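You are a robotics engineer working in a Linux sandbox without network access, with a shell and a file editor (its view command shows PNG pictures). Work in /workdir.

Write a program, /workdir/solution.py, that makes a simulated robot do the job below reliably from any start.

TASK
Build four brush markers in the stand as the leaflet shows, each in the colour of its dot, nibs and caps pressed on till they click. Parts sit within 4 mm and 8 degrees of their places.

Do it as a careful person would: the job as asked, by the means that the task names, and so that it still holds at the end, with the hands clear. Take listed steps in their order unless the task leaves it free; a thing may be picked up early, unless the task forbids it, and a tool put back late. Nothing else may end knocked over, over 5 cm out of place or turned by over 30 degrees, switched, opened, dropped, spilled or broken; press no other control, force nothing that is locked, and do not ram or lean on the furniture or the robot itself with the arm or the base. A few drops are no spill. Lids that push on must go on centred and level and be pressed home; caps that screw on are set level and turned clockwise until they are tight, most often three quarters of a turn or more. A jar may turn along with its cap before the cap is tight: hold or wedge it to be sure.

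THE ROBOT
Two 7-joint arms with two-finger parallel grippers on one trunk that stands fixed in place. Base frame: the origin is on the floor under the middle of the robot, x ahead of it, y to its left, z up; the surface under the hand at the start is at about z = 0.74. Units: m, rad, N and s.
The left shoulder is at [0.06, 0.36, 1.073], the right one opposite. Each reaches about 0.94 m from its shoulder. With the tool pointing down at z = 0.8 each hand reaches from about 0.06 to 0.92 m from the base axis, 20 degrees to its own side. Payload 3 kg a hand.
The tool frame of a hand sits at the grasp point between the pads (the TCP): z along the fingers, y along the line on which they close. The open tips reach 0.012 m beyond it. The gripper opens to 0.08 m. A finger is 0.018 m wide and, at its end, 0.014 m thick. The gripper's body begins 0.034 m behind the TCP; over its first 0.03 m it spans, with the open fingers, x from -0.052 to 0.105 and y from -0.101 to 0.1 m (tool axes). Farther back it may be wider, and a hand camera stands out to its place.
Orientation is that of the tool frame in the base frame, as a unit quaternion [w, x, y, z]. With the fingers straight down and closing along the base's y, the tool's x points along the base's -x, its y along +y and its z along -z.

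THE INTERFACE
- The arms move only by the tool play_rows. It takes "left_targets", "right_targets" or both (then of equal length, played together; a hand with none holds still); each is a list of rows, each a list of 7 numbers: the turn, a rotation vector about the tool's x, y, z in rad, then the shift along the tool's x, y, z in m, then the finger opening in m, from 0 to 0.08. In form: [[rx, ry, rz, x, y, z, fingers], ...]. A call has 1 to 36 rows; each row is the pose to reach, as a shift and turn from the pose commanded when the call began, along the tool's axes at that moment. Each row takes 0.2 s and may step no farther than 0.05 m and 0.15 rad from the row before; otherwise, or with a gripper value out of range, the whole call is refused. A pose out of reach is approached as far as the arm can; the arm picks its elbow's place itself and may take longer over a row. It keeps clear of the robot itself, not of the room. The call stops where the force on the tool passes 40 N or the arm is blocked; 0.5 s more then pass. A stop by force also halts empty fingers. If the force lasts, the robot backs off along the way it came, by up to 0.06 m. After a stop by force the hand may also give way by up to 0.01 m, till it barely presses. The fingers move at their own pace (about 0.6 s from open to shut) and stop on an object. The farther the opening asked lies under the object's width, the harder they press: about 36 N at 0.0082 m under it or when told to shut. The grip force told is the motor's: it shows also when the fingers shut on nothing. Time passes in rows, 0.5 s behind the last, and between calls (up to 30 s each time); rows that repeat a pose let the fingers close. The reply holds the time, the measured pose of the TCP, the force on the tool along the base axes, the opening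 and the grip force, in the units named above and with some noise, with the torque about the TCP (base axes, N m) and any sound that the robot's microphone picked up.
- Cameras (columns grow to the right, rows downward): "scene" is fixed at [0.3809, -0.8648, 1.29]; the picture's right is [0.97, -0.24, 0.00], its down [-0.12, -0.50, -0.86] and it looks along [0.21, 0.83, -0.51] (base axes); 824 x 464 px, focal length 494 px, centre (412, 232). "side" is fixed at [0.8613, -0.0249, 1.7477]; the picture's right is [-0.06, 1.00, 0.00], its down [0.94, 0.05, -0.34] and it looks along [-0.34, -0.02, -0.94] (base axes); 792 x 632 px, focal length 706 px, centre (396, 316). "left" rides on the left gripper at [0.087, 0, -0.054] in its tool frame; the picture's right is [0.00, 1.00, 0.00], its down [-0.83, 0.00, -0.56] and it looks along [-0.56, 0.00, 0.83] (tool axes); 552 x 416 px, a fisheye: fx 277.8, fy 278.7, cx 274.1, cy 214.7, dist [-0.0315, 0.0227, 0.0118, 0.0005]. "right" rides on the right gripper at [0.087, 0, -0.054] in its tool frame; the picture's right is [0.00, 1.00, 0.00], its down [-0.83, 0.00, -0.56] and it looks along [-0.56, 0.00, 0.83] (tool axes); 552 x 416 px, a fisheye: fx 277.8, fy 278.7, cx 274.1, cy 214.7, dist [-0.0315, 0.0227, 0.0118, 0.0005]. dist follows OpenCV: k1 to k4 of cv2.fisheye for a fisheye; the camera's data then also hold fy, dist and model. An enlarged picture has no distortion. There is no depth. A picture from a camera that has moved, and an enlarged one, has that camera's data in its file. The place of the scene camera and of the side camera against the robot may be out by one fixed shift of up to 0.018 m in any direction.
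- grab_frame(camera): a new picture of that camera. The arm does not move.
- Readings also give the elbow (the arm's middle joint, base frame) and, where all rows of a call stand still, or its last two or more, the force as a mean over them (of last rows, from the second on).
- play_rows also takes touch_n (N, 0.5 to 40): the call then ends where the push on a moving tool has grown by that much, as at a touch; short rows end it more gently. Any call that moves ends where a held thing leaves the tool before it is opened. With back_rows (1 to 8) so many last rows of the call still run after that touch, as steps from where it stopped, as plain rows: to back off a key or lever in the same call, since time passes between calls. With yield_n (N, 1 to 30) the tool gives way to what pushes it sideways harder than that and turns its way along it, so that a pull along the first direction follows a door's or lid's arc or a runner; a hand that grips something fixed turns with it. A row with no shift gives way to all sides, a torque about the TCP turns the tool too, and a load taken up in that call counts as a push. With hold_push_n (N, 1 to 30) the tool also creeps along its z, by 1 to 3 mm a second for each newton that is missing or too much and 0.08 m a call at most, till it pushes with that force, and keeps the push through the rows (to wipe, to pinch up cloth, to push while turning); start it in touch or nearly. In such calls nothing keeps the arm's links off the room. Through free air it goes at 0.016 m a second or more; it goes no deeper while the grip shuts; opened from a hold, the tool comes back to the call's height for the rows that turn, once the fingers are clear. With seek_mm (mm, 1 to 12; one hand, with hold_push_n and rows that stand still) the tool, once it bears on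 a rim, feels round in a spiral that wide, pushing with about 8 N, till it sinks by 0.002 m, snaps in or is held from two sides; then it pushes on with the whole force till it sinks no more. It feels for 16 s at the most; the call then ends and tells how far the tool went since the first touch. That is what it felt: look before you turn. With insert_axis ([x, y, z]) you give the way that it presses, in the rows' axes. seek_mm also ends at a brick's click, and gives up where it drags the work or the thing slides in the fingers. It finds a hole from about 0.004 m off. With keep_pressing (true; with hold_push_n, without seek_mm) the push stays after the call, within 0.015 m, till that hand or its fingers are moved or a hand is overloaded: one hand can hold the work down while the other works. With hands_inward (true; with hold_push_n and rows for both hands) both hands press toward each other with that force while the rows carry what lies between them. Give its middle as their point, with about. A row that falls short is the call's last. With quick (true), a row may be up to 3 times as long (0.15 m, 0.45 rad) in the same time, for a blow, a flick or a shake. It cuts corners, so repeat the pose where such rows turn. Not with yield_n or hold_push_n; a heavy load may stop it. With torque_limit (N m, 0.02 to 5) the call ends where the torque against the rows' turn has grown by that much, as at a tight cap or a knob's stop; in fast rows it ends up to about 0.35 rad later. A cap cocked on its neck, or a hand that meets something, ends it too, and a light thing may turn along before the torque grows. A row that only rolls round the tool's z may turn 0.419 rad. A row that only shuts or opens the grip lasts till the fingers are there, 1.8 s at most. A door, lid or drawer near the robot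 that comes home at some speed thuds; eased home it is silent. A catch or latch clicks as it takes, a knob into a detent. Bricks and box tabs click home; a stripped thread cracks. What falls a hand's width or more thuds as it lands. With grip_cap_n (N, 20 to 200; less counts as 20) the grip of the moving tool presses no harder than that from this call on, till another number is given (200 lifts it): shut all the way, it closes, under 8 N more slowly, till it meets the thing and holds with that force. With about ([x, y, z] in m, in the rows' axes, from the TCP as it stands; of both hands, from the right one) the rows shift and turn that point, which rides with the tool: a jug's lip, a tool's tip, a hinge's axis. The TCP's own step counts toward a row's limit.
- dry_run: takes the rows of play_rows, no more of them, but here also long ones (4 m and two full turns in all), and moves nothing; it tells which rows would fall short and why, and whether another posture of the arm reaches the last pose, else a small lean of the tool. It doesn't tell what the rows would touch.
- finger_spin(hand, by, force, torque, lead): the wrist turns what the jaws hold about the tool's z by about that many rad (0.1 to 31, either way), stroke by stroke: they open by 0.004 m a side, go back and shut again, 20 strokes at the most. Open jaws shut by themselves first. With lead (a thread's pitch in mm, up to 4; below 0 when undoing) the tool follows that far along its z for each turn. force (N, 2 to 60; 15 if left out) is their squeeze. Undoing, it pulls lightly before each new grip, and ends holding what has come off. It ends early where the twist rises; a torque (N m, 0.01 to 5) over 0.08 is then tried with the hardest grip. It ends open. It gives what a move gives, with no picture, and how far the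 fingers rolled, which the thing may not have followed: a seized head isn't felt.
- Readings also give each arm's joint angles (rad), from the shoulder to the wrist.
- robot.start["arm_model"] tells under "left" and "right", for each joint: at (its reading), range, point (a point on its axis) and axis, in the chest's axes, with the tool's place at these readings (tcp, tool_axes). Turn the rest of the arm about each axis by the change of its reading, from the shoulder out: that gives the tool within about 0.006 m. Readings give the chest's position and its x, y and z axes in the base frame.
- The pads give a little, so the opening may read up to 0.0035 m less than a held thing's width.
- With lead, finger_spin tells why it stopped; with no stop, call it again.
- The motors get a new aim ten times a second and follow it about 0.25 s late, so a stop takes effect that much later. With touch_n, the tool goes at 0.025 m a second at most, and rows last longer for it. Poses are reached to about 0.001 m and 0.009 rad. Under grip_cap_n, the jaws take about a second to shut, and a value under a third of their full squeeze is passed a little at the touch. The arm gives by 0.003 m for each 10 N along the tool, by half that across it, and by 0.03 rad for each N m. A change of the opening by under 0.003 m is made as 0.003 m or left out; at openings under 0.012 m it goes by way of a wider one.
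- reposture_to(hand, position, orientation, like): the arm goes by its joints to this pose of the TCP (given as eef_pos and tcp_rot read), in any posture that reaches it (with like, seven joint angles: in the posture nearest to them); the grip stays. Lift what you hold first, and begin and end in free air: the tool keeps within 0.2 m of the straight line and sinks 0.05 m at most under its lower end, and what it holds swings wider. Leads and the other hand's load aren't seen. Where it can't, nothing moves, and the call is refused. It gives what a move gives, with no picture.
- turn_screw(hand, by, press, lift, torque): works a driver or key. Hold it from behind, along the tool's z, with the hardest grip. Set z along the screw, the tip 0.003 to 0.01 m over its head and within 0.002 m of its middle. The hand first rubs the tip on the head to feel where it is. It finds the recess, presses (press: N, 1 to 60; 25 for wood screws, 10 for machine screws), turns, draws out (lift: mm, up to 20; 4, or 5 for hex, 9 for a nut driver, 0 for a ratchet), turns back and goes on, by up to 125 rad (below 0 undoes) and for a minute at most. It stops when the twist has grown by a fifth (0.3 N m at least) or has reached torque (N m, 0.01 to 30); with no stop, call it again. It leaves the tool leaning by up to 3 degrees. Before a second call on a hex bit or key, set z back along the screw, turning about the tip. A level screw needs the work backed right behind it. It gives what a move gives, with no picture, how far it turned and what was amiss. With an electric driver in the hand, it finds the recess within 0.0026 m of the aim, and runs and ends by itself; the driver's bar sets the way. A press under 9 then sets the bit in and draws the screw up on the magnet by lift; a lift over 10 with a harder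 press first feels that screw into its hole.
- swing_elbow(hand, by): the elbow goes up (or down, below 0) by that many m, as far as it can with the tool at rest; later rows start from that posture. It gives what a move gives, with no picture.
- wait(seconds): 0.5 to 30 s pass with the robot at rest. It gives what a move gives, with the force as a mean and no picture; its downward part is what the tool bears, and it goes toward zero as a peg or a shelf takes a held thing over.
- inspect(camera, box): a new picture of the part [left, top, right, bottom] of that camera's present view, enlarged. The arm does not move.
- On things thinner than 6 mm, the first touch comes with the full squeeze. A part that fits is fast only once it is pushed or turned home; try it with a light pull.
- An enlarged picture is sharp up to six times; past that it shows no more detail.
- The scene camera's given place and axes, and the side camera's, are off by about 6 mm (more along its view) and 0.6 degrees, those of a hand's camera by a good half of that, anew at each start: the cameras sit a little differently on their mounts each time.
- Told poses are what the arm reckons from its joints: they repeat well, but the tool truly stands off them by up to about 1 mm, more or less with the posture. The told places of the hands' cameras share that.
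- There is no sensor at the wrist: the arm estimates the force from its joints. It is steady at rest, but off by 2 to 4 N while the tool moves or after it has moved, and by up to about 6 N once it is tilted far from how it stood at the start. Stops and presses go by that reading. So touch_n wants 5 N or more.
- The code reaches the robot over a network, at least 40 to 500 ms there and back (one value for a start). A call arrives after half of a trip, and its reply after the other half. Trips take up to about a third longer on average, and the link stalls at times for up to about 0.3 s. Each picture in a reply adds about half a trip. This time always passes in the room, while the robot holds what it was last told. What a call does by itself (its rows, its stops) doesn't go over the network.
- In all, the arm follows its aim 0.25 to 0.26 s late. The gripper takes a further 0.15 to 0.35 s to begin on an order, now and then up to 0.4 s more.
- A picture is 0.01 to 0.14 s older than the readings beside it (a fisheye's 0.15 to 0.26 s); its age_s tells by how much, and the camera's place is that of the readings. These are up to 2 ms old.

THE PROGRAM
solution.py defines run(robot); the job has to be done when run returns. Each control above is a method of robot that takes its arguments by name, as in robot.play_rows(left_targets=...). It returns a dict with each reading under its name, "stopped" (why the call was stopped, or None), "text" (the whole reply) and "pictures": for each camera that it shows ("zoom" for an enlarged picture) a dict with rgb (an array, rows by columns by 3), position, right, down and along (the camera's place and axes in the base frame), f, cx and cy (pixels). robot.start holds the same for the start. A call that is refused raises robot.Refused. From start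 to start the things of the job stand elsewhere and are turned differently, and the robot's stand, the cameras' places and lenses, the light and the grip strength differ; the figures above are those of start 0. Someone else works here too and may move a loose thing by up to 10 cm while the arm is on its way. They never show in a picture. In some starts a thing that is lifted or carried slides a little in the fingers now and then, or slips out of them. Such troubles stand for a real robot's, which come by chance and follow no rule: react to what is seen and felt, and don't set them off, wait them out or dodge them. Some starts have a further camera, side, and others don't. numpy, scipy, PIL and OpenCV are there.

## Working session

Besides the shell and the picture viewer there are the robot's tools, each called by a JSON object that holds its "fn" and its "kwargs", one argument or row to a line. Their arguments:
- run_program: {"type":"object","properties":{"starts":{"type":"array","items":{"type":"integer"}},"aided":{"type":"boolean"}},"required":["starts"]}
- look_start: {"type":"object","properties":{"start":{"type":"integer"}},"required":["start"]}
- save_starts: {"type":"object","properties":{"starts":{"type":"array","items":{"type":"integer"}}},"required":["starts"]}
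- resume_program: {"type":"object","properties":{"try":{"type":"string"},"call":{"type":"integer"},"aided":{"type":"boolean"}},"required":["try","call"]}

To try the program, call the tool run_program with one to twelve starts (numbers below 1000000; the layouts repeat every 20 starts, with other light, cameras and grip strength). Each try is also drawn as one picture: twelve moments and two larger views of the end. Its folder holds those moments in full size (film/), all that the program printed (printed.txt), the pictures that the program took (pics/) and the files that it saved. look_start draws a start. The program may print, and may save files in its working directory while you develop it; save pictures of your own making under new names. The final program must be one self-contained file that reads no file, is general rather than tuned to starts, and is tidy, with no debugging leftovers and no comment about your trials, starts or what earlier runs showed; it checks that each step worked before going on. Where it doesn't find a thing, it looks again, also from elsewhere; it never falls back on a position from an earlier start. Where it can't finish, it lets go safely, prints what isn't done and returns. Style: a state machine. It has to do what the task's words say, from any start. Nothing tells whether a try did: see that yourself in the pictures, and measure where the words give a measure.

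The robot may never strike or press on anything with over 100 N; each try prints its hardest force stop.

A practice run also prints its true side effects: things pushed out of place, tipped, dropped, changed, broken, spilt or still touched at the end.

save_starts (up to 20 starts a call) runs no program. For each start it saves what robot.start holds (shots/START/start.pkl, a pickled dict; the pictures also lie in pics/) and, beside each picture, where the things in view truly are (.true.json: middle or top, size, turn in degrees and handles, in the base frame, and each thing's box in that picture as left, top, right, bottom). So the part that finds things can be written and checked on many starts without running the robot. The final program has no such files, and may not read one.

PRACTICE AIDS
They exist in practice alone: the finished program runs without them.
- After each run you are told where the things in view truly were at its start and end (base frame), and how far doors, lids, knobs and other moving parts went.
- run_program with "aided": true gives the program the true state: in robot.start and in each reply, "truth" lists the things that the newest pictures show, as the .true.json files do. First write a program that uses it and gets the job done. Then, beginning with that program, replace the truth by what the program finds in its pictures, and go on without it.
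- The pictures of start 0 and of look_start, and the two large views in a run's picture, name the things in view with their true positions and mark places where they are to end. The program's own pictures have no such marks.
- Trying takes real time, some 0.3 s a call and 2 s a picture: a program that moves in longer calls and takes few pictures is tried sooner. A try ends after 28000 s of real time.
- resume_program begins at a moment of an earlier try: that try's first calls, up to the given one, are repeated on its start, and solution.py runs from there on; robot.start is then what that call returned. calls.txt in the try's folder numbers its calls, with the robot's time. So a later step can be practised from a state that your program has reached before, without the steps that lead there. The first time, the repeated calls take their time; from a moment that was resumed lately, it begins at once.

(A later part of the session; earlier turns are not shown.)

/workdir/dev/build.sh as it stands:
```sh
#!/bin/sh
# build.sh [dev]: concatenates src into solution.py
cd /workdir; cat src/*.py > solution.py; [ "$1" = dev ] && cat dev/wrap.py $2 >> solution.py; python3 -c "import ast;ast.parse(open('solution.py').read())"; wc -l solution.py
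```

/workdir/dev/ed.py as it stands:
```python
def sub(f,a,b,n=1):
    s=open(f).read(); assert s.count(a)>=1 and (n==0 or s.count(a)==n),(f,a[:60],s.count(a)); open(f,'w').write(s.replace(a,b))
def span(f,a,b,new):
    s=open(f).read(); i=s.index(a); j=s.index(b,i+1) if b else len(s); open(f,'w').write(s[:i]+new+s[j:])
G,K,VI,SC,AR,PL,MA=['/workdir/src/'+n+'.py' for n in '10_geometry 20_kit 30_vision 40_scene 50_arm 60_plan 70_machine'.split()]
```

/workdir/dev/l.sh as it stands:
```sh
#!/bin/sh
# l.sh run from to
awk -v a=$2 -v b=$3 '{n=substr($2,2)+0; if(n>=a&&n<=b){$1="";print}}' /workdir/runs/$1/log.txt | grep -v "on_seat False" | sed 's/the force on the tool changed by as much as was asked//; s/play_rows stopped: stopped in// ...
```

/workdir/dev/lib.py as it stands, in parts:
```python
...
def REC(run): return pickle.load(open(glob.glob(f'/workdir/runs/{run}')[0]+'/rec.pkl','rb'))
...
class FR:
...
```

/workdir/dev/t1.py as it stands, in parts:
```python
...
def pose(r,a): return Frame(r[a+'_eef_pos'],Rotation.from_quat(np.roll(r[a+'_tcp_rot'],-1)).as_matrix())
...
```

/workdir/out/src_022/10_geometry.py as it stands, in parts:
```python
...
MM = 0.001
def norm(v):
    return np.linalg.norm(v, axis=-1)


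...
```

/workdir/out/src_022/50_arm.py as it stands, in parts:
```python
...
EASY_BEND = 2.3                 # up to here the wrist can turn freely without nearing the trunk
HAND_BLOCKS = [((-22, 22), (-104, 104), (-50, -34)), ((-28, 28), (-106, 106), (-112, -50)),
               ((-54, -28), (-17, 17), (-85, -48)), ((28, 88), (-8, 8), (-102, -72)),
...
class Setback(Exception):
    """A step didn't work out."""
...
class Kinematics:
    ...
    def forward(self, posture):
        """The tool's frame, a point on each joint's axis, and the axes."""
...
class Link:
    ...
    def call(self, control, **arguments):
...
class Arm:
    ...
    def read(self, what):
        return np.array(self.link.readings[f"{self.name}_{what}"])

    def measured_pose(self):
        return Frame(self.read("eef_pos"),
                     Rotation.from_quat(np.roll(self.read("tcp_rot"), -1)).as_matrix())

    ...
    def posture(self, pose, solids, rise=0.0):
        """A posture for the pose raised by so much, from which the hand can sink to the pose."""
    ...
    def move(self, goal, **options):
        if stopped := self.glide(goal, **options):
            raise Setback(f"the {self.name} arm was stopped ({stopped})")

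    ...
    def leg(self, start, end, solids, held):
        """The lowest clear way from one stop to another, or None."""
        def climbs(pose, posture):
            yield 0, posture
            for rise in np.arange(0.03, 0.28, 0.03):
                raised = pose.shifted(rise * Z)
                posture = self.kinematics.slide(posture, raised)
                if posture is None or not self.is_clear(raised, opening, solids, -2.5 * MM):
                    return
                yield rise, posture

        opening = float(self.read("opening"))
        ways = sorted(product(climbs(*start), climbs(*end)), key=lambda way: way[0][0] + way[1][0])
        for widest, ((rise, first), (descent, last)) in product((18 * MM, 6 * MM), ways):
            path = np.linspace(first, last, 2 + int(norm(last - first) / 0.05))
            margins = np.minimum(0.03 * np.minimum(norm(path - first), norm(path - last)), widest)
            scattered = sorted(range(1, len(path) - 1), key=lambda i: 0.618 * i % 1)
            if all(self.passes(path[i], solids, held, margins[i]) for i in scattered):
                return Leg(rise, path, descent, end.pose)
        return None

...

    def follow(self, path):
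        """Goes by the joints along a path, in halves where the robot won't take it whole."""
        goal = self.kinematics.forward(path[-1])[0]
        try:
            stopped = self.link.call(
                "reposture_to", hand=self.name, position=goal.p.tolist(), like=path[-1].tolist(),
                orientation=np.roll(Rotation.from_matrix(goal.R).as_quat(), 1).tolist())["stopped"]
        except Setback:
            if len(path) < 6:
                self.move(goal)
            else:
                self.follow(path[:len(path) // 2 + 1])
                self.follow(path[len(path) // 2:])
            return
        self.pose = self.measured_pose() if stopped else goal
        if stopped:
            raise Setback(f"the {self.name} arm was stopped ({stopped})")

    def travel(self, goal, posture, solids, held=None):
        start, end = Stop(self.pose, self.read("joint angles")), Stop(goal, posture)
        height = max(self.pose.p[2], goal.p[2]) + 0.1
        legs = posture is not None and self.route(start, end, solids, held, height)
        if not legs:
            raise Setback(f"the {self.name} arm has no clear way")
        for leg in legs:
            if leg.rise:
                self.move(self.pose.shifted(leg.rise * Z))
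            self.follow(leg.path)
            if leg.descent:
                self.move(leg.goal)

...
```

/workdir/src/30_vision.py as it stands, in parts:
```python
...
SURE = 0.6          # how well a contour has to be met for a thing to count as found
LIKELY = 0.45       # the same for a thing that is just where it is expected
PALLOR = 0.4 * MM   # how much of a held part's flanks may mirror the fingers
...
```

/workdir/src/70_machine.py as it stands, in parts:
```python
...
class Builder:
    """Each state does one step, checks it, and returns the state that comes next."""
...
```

```bash
cd /workdir && sed -i 's/^LIKELY = 0.45       #/LIKELY = 0.4        #/' src/30_vision.py && cat > dev/q1.py <<'E'
exec(open('dev/lib.py').read())
R=[]
for run in sorted(os.path.basename(r) for a in sys.argv[1:] for r in glob.glob('runs/'+a+'_*')):
    if not os.path.exists(f'runs/{run}/rec.pkl'): continue
    st,rec=REC(run); b=Builder(FR(st)); last=st
    for i,(c,a,r) in enumerate(rec):
        if c=='reposture_to':
            k=b.arms[a['hand']=='left'].kinematics; q0=np.array(last[a['hand']+'_joint angles']); q1=np.array(a['like'])
            P=np.array([k.forward(q)[0].p for q in np.linspace(q0,q1,30)]); line=np.linspace(P[0],P[-1],30)
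            seg=norm(P[:,None]-np.linspace(P[0],P[-1],60)[None]).min(1).max()
            ref=isinstance(r,str)
            R.append((round(seg,3),round(norm(P-line).max(),3),round(min(P[0,2],P[-1,2])-P[:,2].min(),3),round(abs(q1-q0).max(),2),'REF' if ref else round(r['clock']-last['clock'],1),'' if ref else r['stopped'],'' if ref else round(abs(np.array(r[a['hand']+'_joint angles'])-q1).max(),2),run,i+1, r[:90] if ref else ''))
        if not isinstance(r,str) and 'left_eef_pos' in r: last=r
print(len(R)); R.sort(key=lambda x:-x[0]); [print(*x) for x in R[:16]]
print('refused'); [print(*x) for x in [x for x in R if x[4]=='REF'][:10]]
print('sink'); [print(*x) for x in sorted(R,key=lambda x:-x[2])[:6]]
print('miss'); [print(*x) for x in sorted([x for x in R if x[4]!='REF'],key=lambda x:-x[6])[:6]]
print([(t,sum(x[1]>t for x in R)) for t in (.08,.1,.12,.15,.2)],sum(x[2]>.03 for x in R))
E
python3 dev/q1.py 022 019 018 021
```

```text
4062
0.314 0.324 0.015 4.5 7.7 None 0.15 018_start64 257 
0.3 0.383 0.284 3.02 REF   022_start35 332 it found no way there; nothing moved
0.297 0.323 0.0 2.19 5.8 None 0.07 018_start66 714 
0.297 0.324 0.0 2.2 5.6 None 0.07 019_start66 747 
0.295 0.297 0.032 3.44 3.6 stopped (right hand): the force on the tool passed its limit at 54 N (the readings are from after the stop); the commanded pose is now the measured one 1.51 022_start22 363 
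0.294 0.295 0.032 3.44 5.7 None 0.01 022_start102 351 
0.286 0.295 0.0 3.88 6.4 None 0.07 019_start65 637 
0.282 0.302 0.038 3.57 6.0 None 0.01 022_start102 392 
0.282 0.302 0.038 3.57 5.8 None 0.01 022_start22 404 
0.278 0.316 0.0 2.31 4.7 None 0.04 021_start82 566 
0.274 0.312 0.0 2.24 4.5 None 0.05 021_start42 595 
0.273 0.301 0.0 2.23 4.4 None 0.06 018_start65 32 
0.271 0.302 0.0 1.8 3.7 None 0.07 018_start65 96 
0.271 0.303 0.0 1.8 3.7 None 0.07 019_start65 96 
0.261 0.287 0.0 2.21 4.7 None 0.07 018_start66 18 
0.261 0.275 0.0 4.03 7.8 None 0.07 018_start66 607 
refused
0.3 0.383 0.284 3.02 REF   022_start35 332 it found no way there; nothing moved
0.247 0.248 0.234 1.82 REF   022_start75 510 it found no way there; nothing moved
0.215 0.227 0.196 1.97 REF   022_start4 298 it found no way there; nothing moved
0.201 0.234 0.029 2.4 REF   018_start64 182 it found no way there; nothing moved
0.192 0.208 0.001 2.1 REF   018_start72 223 it found no way there; nothing moved
0.186 0.251 0.175 1.78 REF   022_start84 141 it found no way there; nothing moved
0.182 0.185 0.0 2.0 REF   018_start67 157 it found no way there; nothing moved
0.17 0.173 0.0 3.18 REF   022_start58 527 it found no way there; nothing moved
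0.169 0.206 0.096 1.67 REF   022_start102 372 it found no way there; nothing moved
0.167 0.172 0.006 2.29 REF   018_start67 438 it found no way there; nothing moved
sink
0.3 0.383 0.284 3.02 REF   022_start35 332 it found no way there; nothing moved
0.253 0.254 0.24 1.54 5.0 None 0.04 022_start22 478 
0.261 0.295 0.239 2.26 4.9 None 0.01 022_start22 127 
0.247 0.248 0.234 1.82 REF   022_start75 510 it found no way there; nothing moved
0.233 0.307 0.227 2.7 5.6 None 0.02 018_start64 239 
0.225 0.235 0.206 2.12 5.0 None 0.05 022_start102 117 
miss
0.114 0.13 0.044 2.1 2.2 stopped (left hand): the force on the tool passed its limit at 48 N (the readings are from after the stop); the commanded pose is now the measured one 1.78 018_start67 266 
0.295 0.297 0.032 3.44 3.6 stopped (right hand): the force on the tool passed its limit at 54 N (the readings are from after the stop); the commanded pose is now the measured one 1.51 022_start22 363 
0.031 0.041 0.0 1.15 3.4 None 0.41 018_start63 37 
0.003 0.003 0.0 1.33 4.2 None 0.35 018_start66 593 
0.002 0.002 0.0 1.13 3.6 None 0.32 019_start66 475 
0.031 0.039 0.019 0.93 2.3 None 0.3 022_start22 417 
[(0.08, np.int64(936)), (0.1, np.int64(749)), (0.12, np.int64(587)), (0.15, np.int64(402)), (0.2, np.int64(135))] 423
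```

```bash
cd /workdir; cat dev/o3.py; sh dev/l.sh 018_start67 260 270 | fold -w 220 | head -8
```

```text
exec(open('dev/lib.py').read())
import re
R=sys.argv[1]; a,b=map(int,sys.argv[2:4])
for i,(c,k,r) in enumerate(REC(R)[1],1):
    if a<=i<=b:
        if isinstance(r,str): print(i,c,'REF',r[:230],np.round(k.get('like',[]),2).tolist()); continue
        if 'right_eef_pos' not in r: print(i,c); continue
        m=re.search(r'[^.\n]*out of reach[^\n]*',r['text'])
        print(i,c,np.round(r['right_eef_pos'],3).tolist(),np.round(r['right_joint angles'],2).tolist(),'like',np.round(k.get('like',[]),2).tolist(),r['stopped'] and r['stopped'][:120] or '',m.group(0)[:300] if m else '')
 #261 left got tilt 50.0 st 78.0 bite 12.0 y 0.0 open 0.0092 q [1.7, 1.2, -1.2, 2.4, 2.5, 0.5, -1.3]| #261 CARRY| #261 route l up 0.00 down 0.00 dq 0.6| #262 INJECT 0.29 [589.0, 211.7, 887.9]| #264 RECOVER pink cartridge
 injected drop| #265 LOCATE| #265 SEARCH| #265 route l up 0.00 down 0.00 dq 2.1| #266 reposture_to stopped: stopped (left hand): the force on the tool passed its limit at 48 N (the readings are from heard: None F [2.5, 2
.0, 0.2]| #266 RECOVER pink cartridge the left arm was stopped (stopped (left hand): the force on the tool passed its limit at 48 N (the readings are from afte| #266 LOCATE| #266 SEARCH| #266 route l up 0.00 down 0.00 dq
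 1.8| #268 l saw pi.car79 pi.nib48 vs truth [0.9, 0.2, 0.4] 0deg| #268 LOCATE| #268 route l up 0.00 down 0.00 dq 0.5| #270 l saw pi.car90 vs truth [0.1, 0.4, 0.4] 0deg| #270 CHOOSE| #270 APPROACH|
```

```bash
cd /workdir && python3 - <<'E'
exec(open('dev/ed.py').read())
span(AR,"    def follow(self, path):","    def travel(",'''    def reposture(self, goal, posture):
        """Goes to a pose by the joints. Gives whether the robot agreed to."""
        try:
            stopped = self.link.call(
                "reposture_to", hand=self.name, position=goal.p.tolist(), like=posture.tolist(),
                orientation=np.roll(Rotation.from_matrix(goal.R).as_quat(), 1).tolist())["stopped"]
        except Setback:
            return False
        self.pose = self.measured_pose() if stopped else goal
        if stopped:
            raise Setback(f"the {self.name} arm was stopped ({stopped})")
        return True

    def follow(self, path):
        """Goes along a path of postures, in pieces so straight that the robot keeps to them."""
        poses = [self.kinematics.forward(posture)[0] for posture in path]
        points = np.array([pose.p for pose in poses])
        bow = norm(points - np.linspace(points[0], points[-1], len(points))).max()
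        dip = points[[0, -1], 2].min() - points[:, 2].min()
        if bow < 0.12 and dip < 0.03 and self.reposture(poses[-1], path[-1]):
            return
        if len(path) < 6:
            self.move(poses[-1])
        else:
            self.follow(path[:len(path) // 2 + 1])
            self.follow(path[len(path) // 2:])

''')
sub(AR,"product((18 * MM, 6 * MM), ways)","product(BERTHS, ways)")
sub(AR,"HAND_BLOCKS = [","BERTHS = (0.04, 0.018, 0.006)   # what a moving arm keeps from things, if it can\nHAND_BLOCKS = [")
E
cat dev/r1.py; time python3 dev/r1.py 2 4 | tail -30
```

```text
# offline travel test: look -> grasp -> mount chains
src=open('dev/p1.py').read().split("if __name__")[0]; exec(src)
def put(arm,q,op):
    arm.link.readings=dict(arm.link.readings); arm.link.readings[arm.name+'_joint angles']=q; arm.link.readings[arm.name+'_opening']=op; arm.pose=arm.kinematics.forward(q)[0]
def go(arm,pose,q,sc,held,op,out):
    put(arm,arm.read('joint angles'),op); t=time.time()
    legs=arm.route(Stop(arm.pose,arm.read('joint angles')),Stop(pose,q),sc.solids(),held,max(arm.pose.p[2],pose.p[2])+.1)
    t=time.time()-t; out.append(('FAIL' if not legs else str(len(legs)))+(f'({t:.0f}s)' if t>3 else '')); put(arm,q,op)
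for s in map(int,sys.argv[1:]):
  for flip in (0,1):
    arms,sc,q=setup(s); out=[]
    for sh in SHAPES:
        for c in sc.dots:
            p=Part(sh,c); b=sc.loose[p]
            if flip and sh.clicks and abs(b.axis[2])<.01: sc.loose[p]=b.turned(Z,180)
            A=sorted(arms,key=lambda a:norm(a.shoulder-b.middle))
            for _ in range(2):
                pl=(sh.clicks or not flip) and plan_grasp(A,sc,p)
                if not pl: break
                arm,held,mv=pl; go(arm,mv.pose.shifted(HOVER*Z),mv.posture,sc,None,mv.opening,out); del sc.loose[p]
                m=mounting(arm,sc,p,held)
                if m:
                    drop=held.moved(m.pose).foot[2]-sc.seat(p).foot[2]
                    go(arm,m.pose.shifted((sh.stroke+HOVER-drop)*Z),m.posture,sc,held,.02,out)
                    q=arm.kinematics.slide(m.posture,m.pose.shifted(.045*Z)); put(arm,m.posture if q is None else q,.03); out.append("?"*(q is None)); break
                body,m=laying(arm,A,sc,p,held); go(arm,m.pose.shifted(HOVER*Z),m.posture,sc,held,.02,out); sc.loose[p]=body
            out.append(' '); sc.loose.pop(p,None); sc.mounted.add(p)
    print(s,''.join(out),flush=True)
2 11 11? 11 11 11 11 11 11 11 1112 21 2111 11 11 11 2111 
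2           11 11 22 1111 21 11 
4 11 11 11 11 11 11 11 11 12 1111 11  11 11 11 11 
4         11  11  11 1231 22 1122 
real	0m59.798s
user	0m59.810s
sys	0m0.102s
```

```bash
cd /workdir && python3 dev/o3.py 022_start4 294 313 | cut -c1-210; cat src/60_plan.py | sed -n 1,130p
```

```text
294 play_rows [0.345, -0.192, 0.768] [0.54, 0.35, -0.09, 2.54, 0.37, 0.82, 0.11] like []  
295 play_rows [0.345, -0.192, 0.768] [0.54, 0.35, -0.09, 2.54, 0.37, 0.82, 0.11] like []  
296 play_rows [0.345, -0.192, 0.808] [0.54, 0.23, -0.1, 2.57, 0.33, 0.9, 0.16] like []  
297 play_rows [0.344, -0.193, 1.018] [0.51, -0.26, -0.1, 2.47, 0.2, 1.47, 0.34] like []  
298 reposture_to REF it found no way there; nothing moved [2.48, 0.86, -1.65, 2.6, 1.4, 0.02, -0.3]
299 reposture_to [0.388, -0.117, 0.828] [1.44, 0.28, -0.82, 2.54, 0.76, 0.73, 0.04] like [1.51, 0.3, -0.89, 2.53, 0.79, 0.74, 0.02]  
300 reposture_to [0.491, -0.109, 1.07] [2.48, 0.86, -1.65, 2.61, 1.37, 0.02, -0.28] like [2.48, 0.86, -1.65, 2.6, 1.4, 0.02, -0.3]  
301 play_rows [0.491, -0.109, 0.92] [1.86, 0.66, -0.98, 2.7, 0.66, -0.57, 0.48] like []  
302 play_rows [0.491, -0.109, 0.92] [1.86, 0.65, -0.98, 2.7, 0.66, -0.57, 0.48] like []  
303 inspect
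304 play_rows [0.491, -0.108, 0.885] [1.89, 0.87, -1.03, 2.71, 0.38, -0.57, 0.87] like []  
305 inspect
306 play_rows [0.491, -0.109, 0.885] [1.89, 0.87, -1.04, 2.72, 0.36, -0.58, 0.89] like []  
307 play_rows [0.491, -0.108, 0.86] [1.95, 1.1, -1.13, 2.71, 0.05, -0.58, 1.31] like []  
308 play_rows [0.49, -0.11, 0.86] [1.95, 1.08, -1.12, 2.71, 0.07, -0.57, 1.28] like []  
309 play_rows [0.49, -0.11, 0.86] [1.95, 1.08, -1.12, 2.71, 0.07, -0.57, 1.28] like []  right hand out of reach, approached as far as the arm can: row 1 (row 1: joint 6 at its end (1 is at the shoulder); short 
310 play_rows [0.49, -0.109, 0.86] [1.95, 1.08, -1.12, 2.71, 0.08, -0.56, 1.28] like []  
311 play_rows [0.49, -0.109, 0.86] [1.95, 1.08, -1.12, 2.71, 0.08, -0.56, 1.28] like []  
312 play_rows [0.49, -0.108, 0.899] [2.01, 0.98, -1.23, 2.74, 0.04, -0.52, 1.2] like []  
313 inspect
# ---------------------------------------------------------------- planning

HOVER = 0.04                    # the hand stops so high over its work to look at it
WORKING_TILTS = (50, 57, 43, 64, 36)
ANY_TILT = [sign * (90 - lean) for lean in either_way(12, 22, 29, 36, 43, 50) for sign in (1, -1)]
BITES = np.array([12, 9, 7.2, 5.5, 3.5]) * MM
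GAPS = np.array([16, 10, 6]) * MM

# A pose of the tool, the fingers' opening there, and the posture for coming down to it.
Move = namedtuple("Move", "pose opening posture")


def grip(shape, tilt, station, bite):
    """A part in the hand, in the tool's frame.

    The fingers point down its axis but for the tilt, and their corners pass the axis by the bite.
    """
    axis = turn(Y, tilt) @ -Z
    side = square_to(axis, -Z)
    return Body(shape, -station * axis - (abs(side[::2]) @ PAD - bite) * side, axis)


def bite_on(held):
    side = square_to(held.axis, -Z)
    return abs(side[::2]) @ PAD + held.foot @ side


def skew_of(held):
    """The angle between the part and the pads: 90 degrees where they take it by its ends."""
    return abs(90 - degrees_between(held.axis, Y))


def width_of(held):
    """The opening at which the fingers touch the part."""
    points = held.rings(steps(0, held.shape.length, MM), 4).reshape(-1, 3)
    return 2 * abs(points[abs(points[:, 0]) < PAD[0] + MM, 1]).max(initial=held.shape.radius)


def holding(held, body, side):
    """The tool's pose that has the held part in the body's place, with the hand on that side."""
    def axes(axis, side):
        side = square_to(axis, side)
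        return np.stack([axis, side, np.cross(axis, side)], 1)

    R = axes(body.axis, side) @ axes(held.axis, -Z).T
    return Frame(body.foot - R @ held.foot, R)


def nearby(solids, point):
    return sorted((solid for solid in solids if solid.distance(point) < 0.3),
                  key=lambda solid: solid.distance(point))


def sinks_clear(arm, pose, opening, solids):
    return all(arm.is_clear(pose.shifted(rise * Z), opening, solids)
               for rise in steps(0, HOVER, 0.01))


def grasps(arm, body, solids, tilts, stations, least_bite=0.6, skew=0):
    """Ways to take a body, the plainest first: (the part in the hand, the move)."""
    def taking(tilt, spin, station, bite):
        side = turn(body.axis, spin) @ (-X if body.upright else Z)
        pivot = Frame(body.at(stations[0]))
        return (pivot * Frame(R=turn(Z, skew)) * pivot.inverse()
                * holding(grip(body.shape, tilt, station, bite), body, side))

    solids = [*nearby(solids, body.middle), body]
    spins = range(15, 180, 15) if body.upright else () if skew else (6, 12, 20, 32)
    bites = BITES[BITES >= least_bite * body.shape.radius]
    for (_, tilt), spin in sorted(product(enumerate(tilts), either_way(*spins)),
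                                  key=lambda way: 3 * way[0][0] + abs(way[1])):
        if not arm.reaches(taking(tilt, spin, stations[0], 7 * MM)):
            continue
        for station in stations:
            poses = [taking(tilt, spin, station, bite) for bite in bites]
            openings = width_of(body.moved(poses[0].inverse())) + GAPS
            if not sinks_clear(arm, poses[-1], openings[-1], solids):
                continue
            for opening in openings:
                pose = next((one for one in poses if sinks_clear(arm, one, opening, solids)), None)
                if pose and (posture := arm.posture(pose, solids, HOVER)) is not None:
                    yield body.moved(pose.inverse()), Move(pose, opening, posture)


def placing(arm, held, place, sides, drops, rise, solids):
    """The move that lets the held part go as close over a place as there is room for, or None."""
    solids, width = nearby(solids, place.middle), width_of(held)
    for side in sides:
        pose = holding(held, place, side)
        for drop, gap in product(drops, GAPS[1:]):
            move = Move(pose.shifted(drop * Z), width + gap, None)
            if all(arm.is_clear(move.pose, opening, solids) for opening in (move.opening, width)):
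                if (posture := arm.posture(move.pose, solids, rise - drop)) is not None:
                    return move._replace(posture=posture)
                break
    return None


def mounting(arm, scene, part, held):
    """The move that puts the held part on its seat with the camera on the joint, or None."""
    shape = part.shape
    tilt = np.degrees(np.arctan2(-held.axis[0], -held.axis[2]))
    if skew_of(held) > 10 or not 28 < tilt < 72 or (shape.clicks and bite_on(held) < 3.5 * MM):
        return None
    sides = [scene.stand.R @ direction(180 + yaw) for yaw in either_way(8, 16, 25, 40)]
    drops = steps(min(shape.drop, 12 * MM), shape.drop, 4 * MM)
    return placing(arm, held, scene.seat(part), sides, drops, shape.stroke + HOVER,
                   scene.solids(part))


def direct_grasp(arms, scene, part, body):
    """A grasp from which the part can be mounted: (arm, the part in the hand, move), or None."""
    shape, solids = part.shape, scene.solids(part) + scene.bumps
    for arm in arms:
        tilts = [tilt for tilt in WORKING_TILTS
                 if mounting(arm, scene, part, grip(shape, tilt, shape.grips[0], 7 * MM))]
        for held, move in grasps(arm, body, solids, tilts, shape.grips):
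            if mounting(arm, scene, part, held):
                return arm, held, move
    return None


def laying(arm, arms, scene, part, held):
    """A free place on the board from which the part can be mounted: (body, move), or None."""
    def room(points):
        return min(np.min(solid.distance(points)) for solid in solids[2:])

    shape, solids = part.shape, scene.solids(part)
    spots = scene.stand(grid((-0.15, -0.11, -0.18), steps(-0.32, 0.32, 0.04),
                             [BOARD_TOP + shape.radius]).reshape(-1, 3))
```

```bash
cd /workdir && cat > dev/q2.py <<'E'
exec(open('dev/lib.py').read())
for run,a,b in (('022_start22',28,33),('022_start102',28,32)):
    for i,(c,k,r) in enumerate(REC(run)[1],1):
        if a<=i<=b and 'left_eef_pos' in r:
            t=k.get('left_targets'); print(run,i,c,t and (len(t),round(t[-1][5]*1e3,1)),r['clock'],np.round(r['left_eef_pos'],4).tolist(),np.round(r['left_contact_force'],1).tolist(),np.round(r['left_joint angles'],2).tolist(),r['stopped'])
E
python3 dev/q2.py | cut -c1-330
```

```text
022_start22 28 play_rows (4, 0.0) 47.5 [0.5146, 0.0362, 0.9457] [0.4, -0.2, -0.4] [0.26, 0.22, 0.34, 2.14, 0.04, 0.82, 1.28] None
022_start22 29 reposture_to None 49.0 [0.4979, 0.0193, 0.8487] [0.4, 1.1, -0.5] [0.3, 0.4, 0.35, 2.2, -0.25, 0.58, 0.83] None
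022_start22 30 play_rows (11, 33.0) 51.8 [0.4978, 0.0191, 0.8154] [0.5, 0.5, -0.3] [0.33, 0.48, 0.31, 2.19, -0.29, 0.52, 0.87] None
022_start22 31 play_rows (21, 5.0) 56.6 [0.4979, 0.019, 0.8104] [0.0, 0.9, 0.8] [0.33, 0.49, 0.31, 2.18, -0.3, 0.51, 0.87] None
022_start22 32 play_rows (25, 6.0) 58.3 [0.4978, 0.0191, 0.8088] [0.1, 0.5, 0.2] [0.33, 0.49, 0.3, 2.18, -0.3, 0.5, 0.87] stopped in row 6 (left hand): the force on the tool passed its limit at 40 N (the readings are from after the stop); the commanded pose is now the measured one
022_start22 33 play_rows (2, -39.5) 59.2 [0.4981, 0.0196, 0.8482] [0.0, 0.7, -1.3] [0.3, 0.4, 0.35, 2.2, -0.25, 0.57, 0.83] None
022_start102 28 play_rows (4, 0.0) 47.0 [0.5148, 0.036, 0.9461] [1.0, -0.6, -2.0] [0.27, 0.22, 0.34, 2.14, 0.04, 0.82, 1.29] None
022_start102 29 reposture_to None 48.4 [0.4986, 0.0193, 0.8474] [-0.9, 0.1, 0.5] [0.35, 0.4, 0.31, 2.2, -0.23, 0.58, 0.83] None
022_start102 30 play_rows (11, 33.0) 51.2 [0.4985, 0.0193, 0.8143] [-0.9, -0.1, -0.4] [0.37, 0.48, 0.27, 2.19, -0.27, 0.51, 0.86] None
022_start102 31 play_rows (21, 5.0) 56.0 [0.4987, 0.0194, 0.8094] [-0.4, -0.7, -1.2] [0.37, 0.49, 0.27, 2.18, -0.27, 0.5, 0.86] None
022_start102 32 play_rows (25, 6.0) 58.8 [0.4986, 0.0195, 0.8078] [0.3, -0.2, 0.0] [0.38, 0.49, 0.27, 2.18, -0.27, 0.5, 0.86] stopped in row 11 (left hand): the force on the tool changed by as much as was asked; the commanded pose now lies on the row's line, as far along as the tool got
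```

```bash
cd /workdir && awk 'length>100' src/*.py; sh dev/build.sh dev && python3 -c "import ast;ast.parse(open('solution.py').read())" && cp -r src out/src_023
```

```text
2123 solution.py
```

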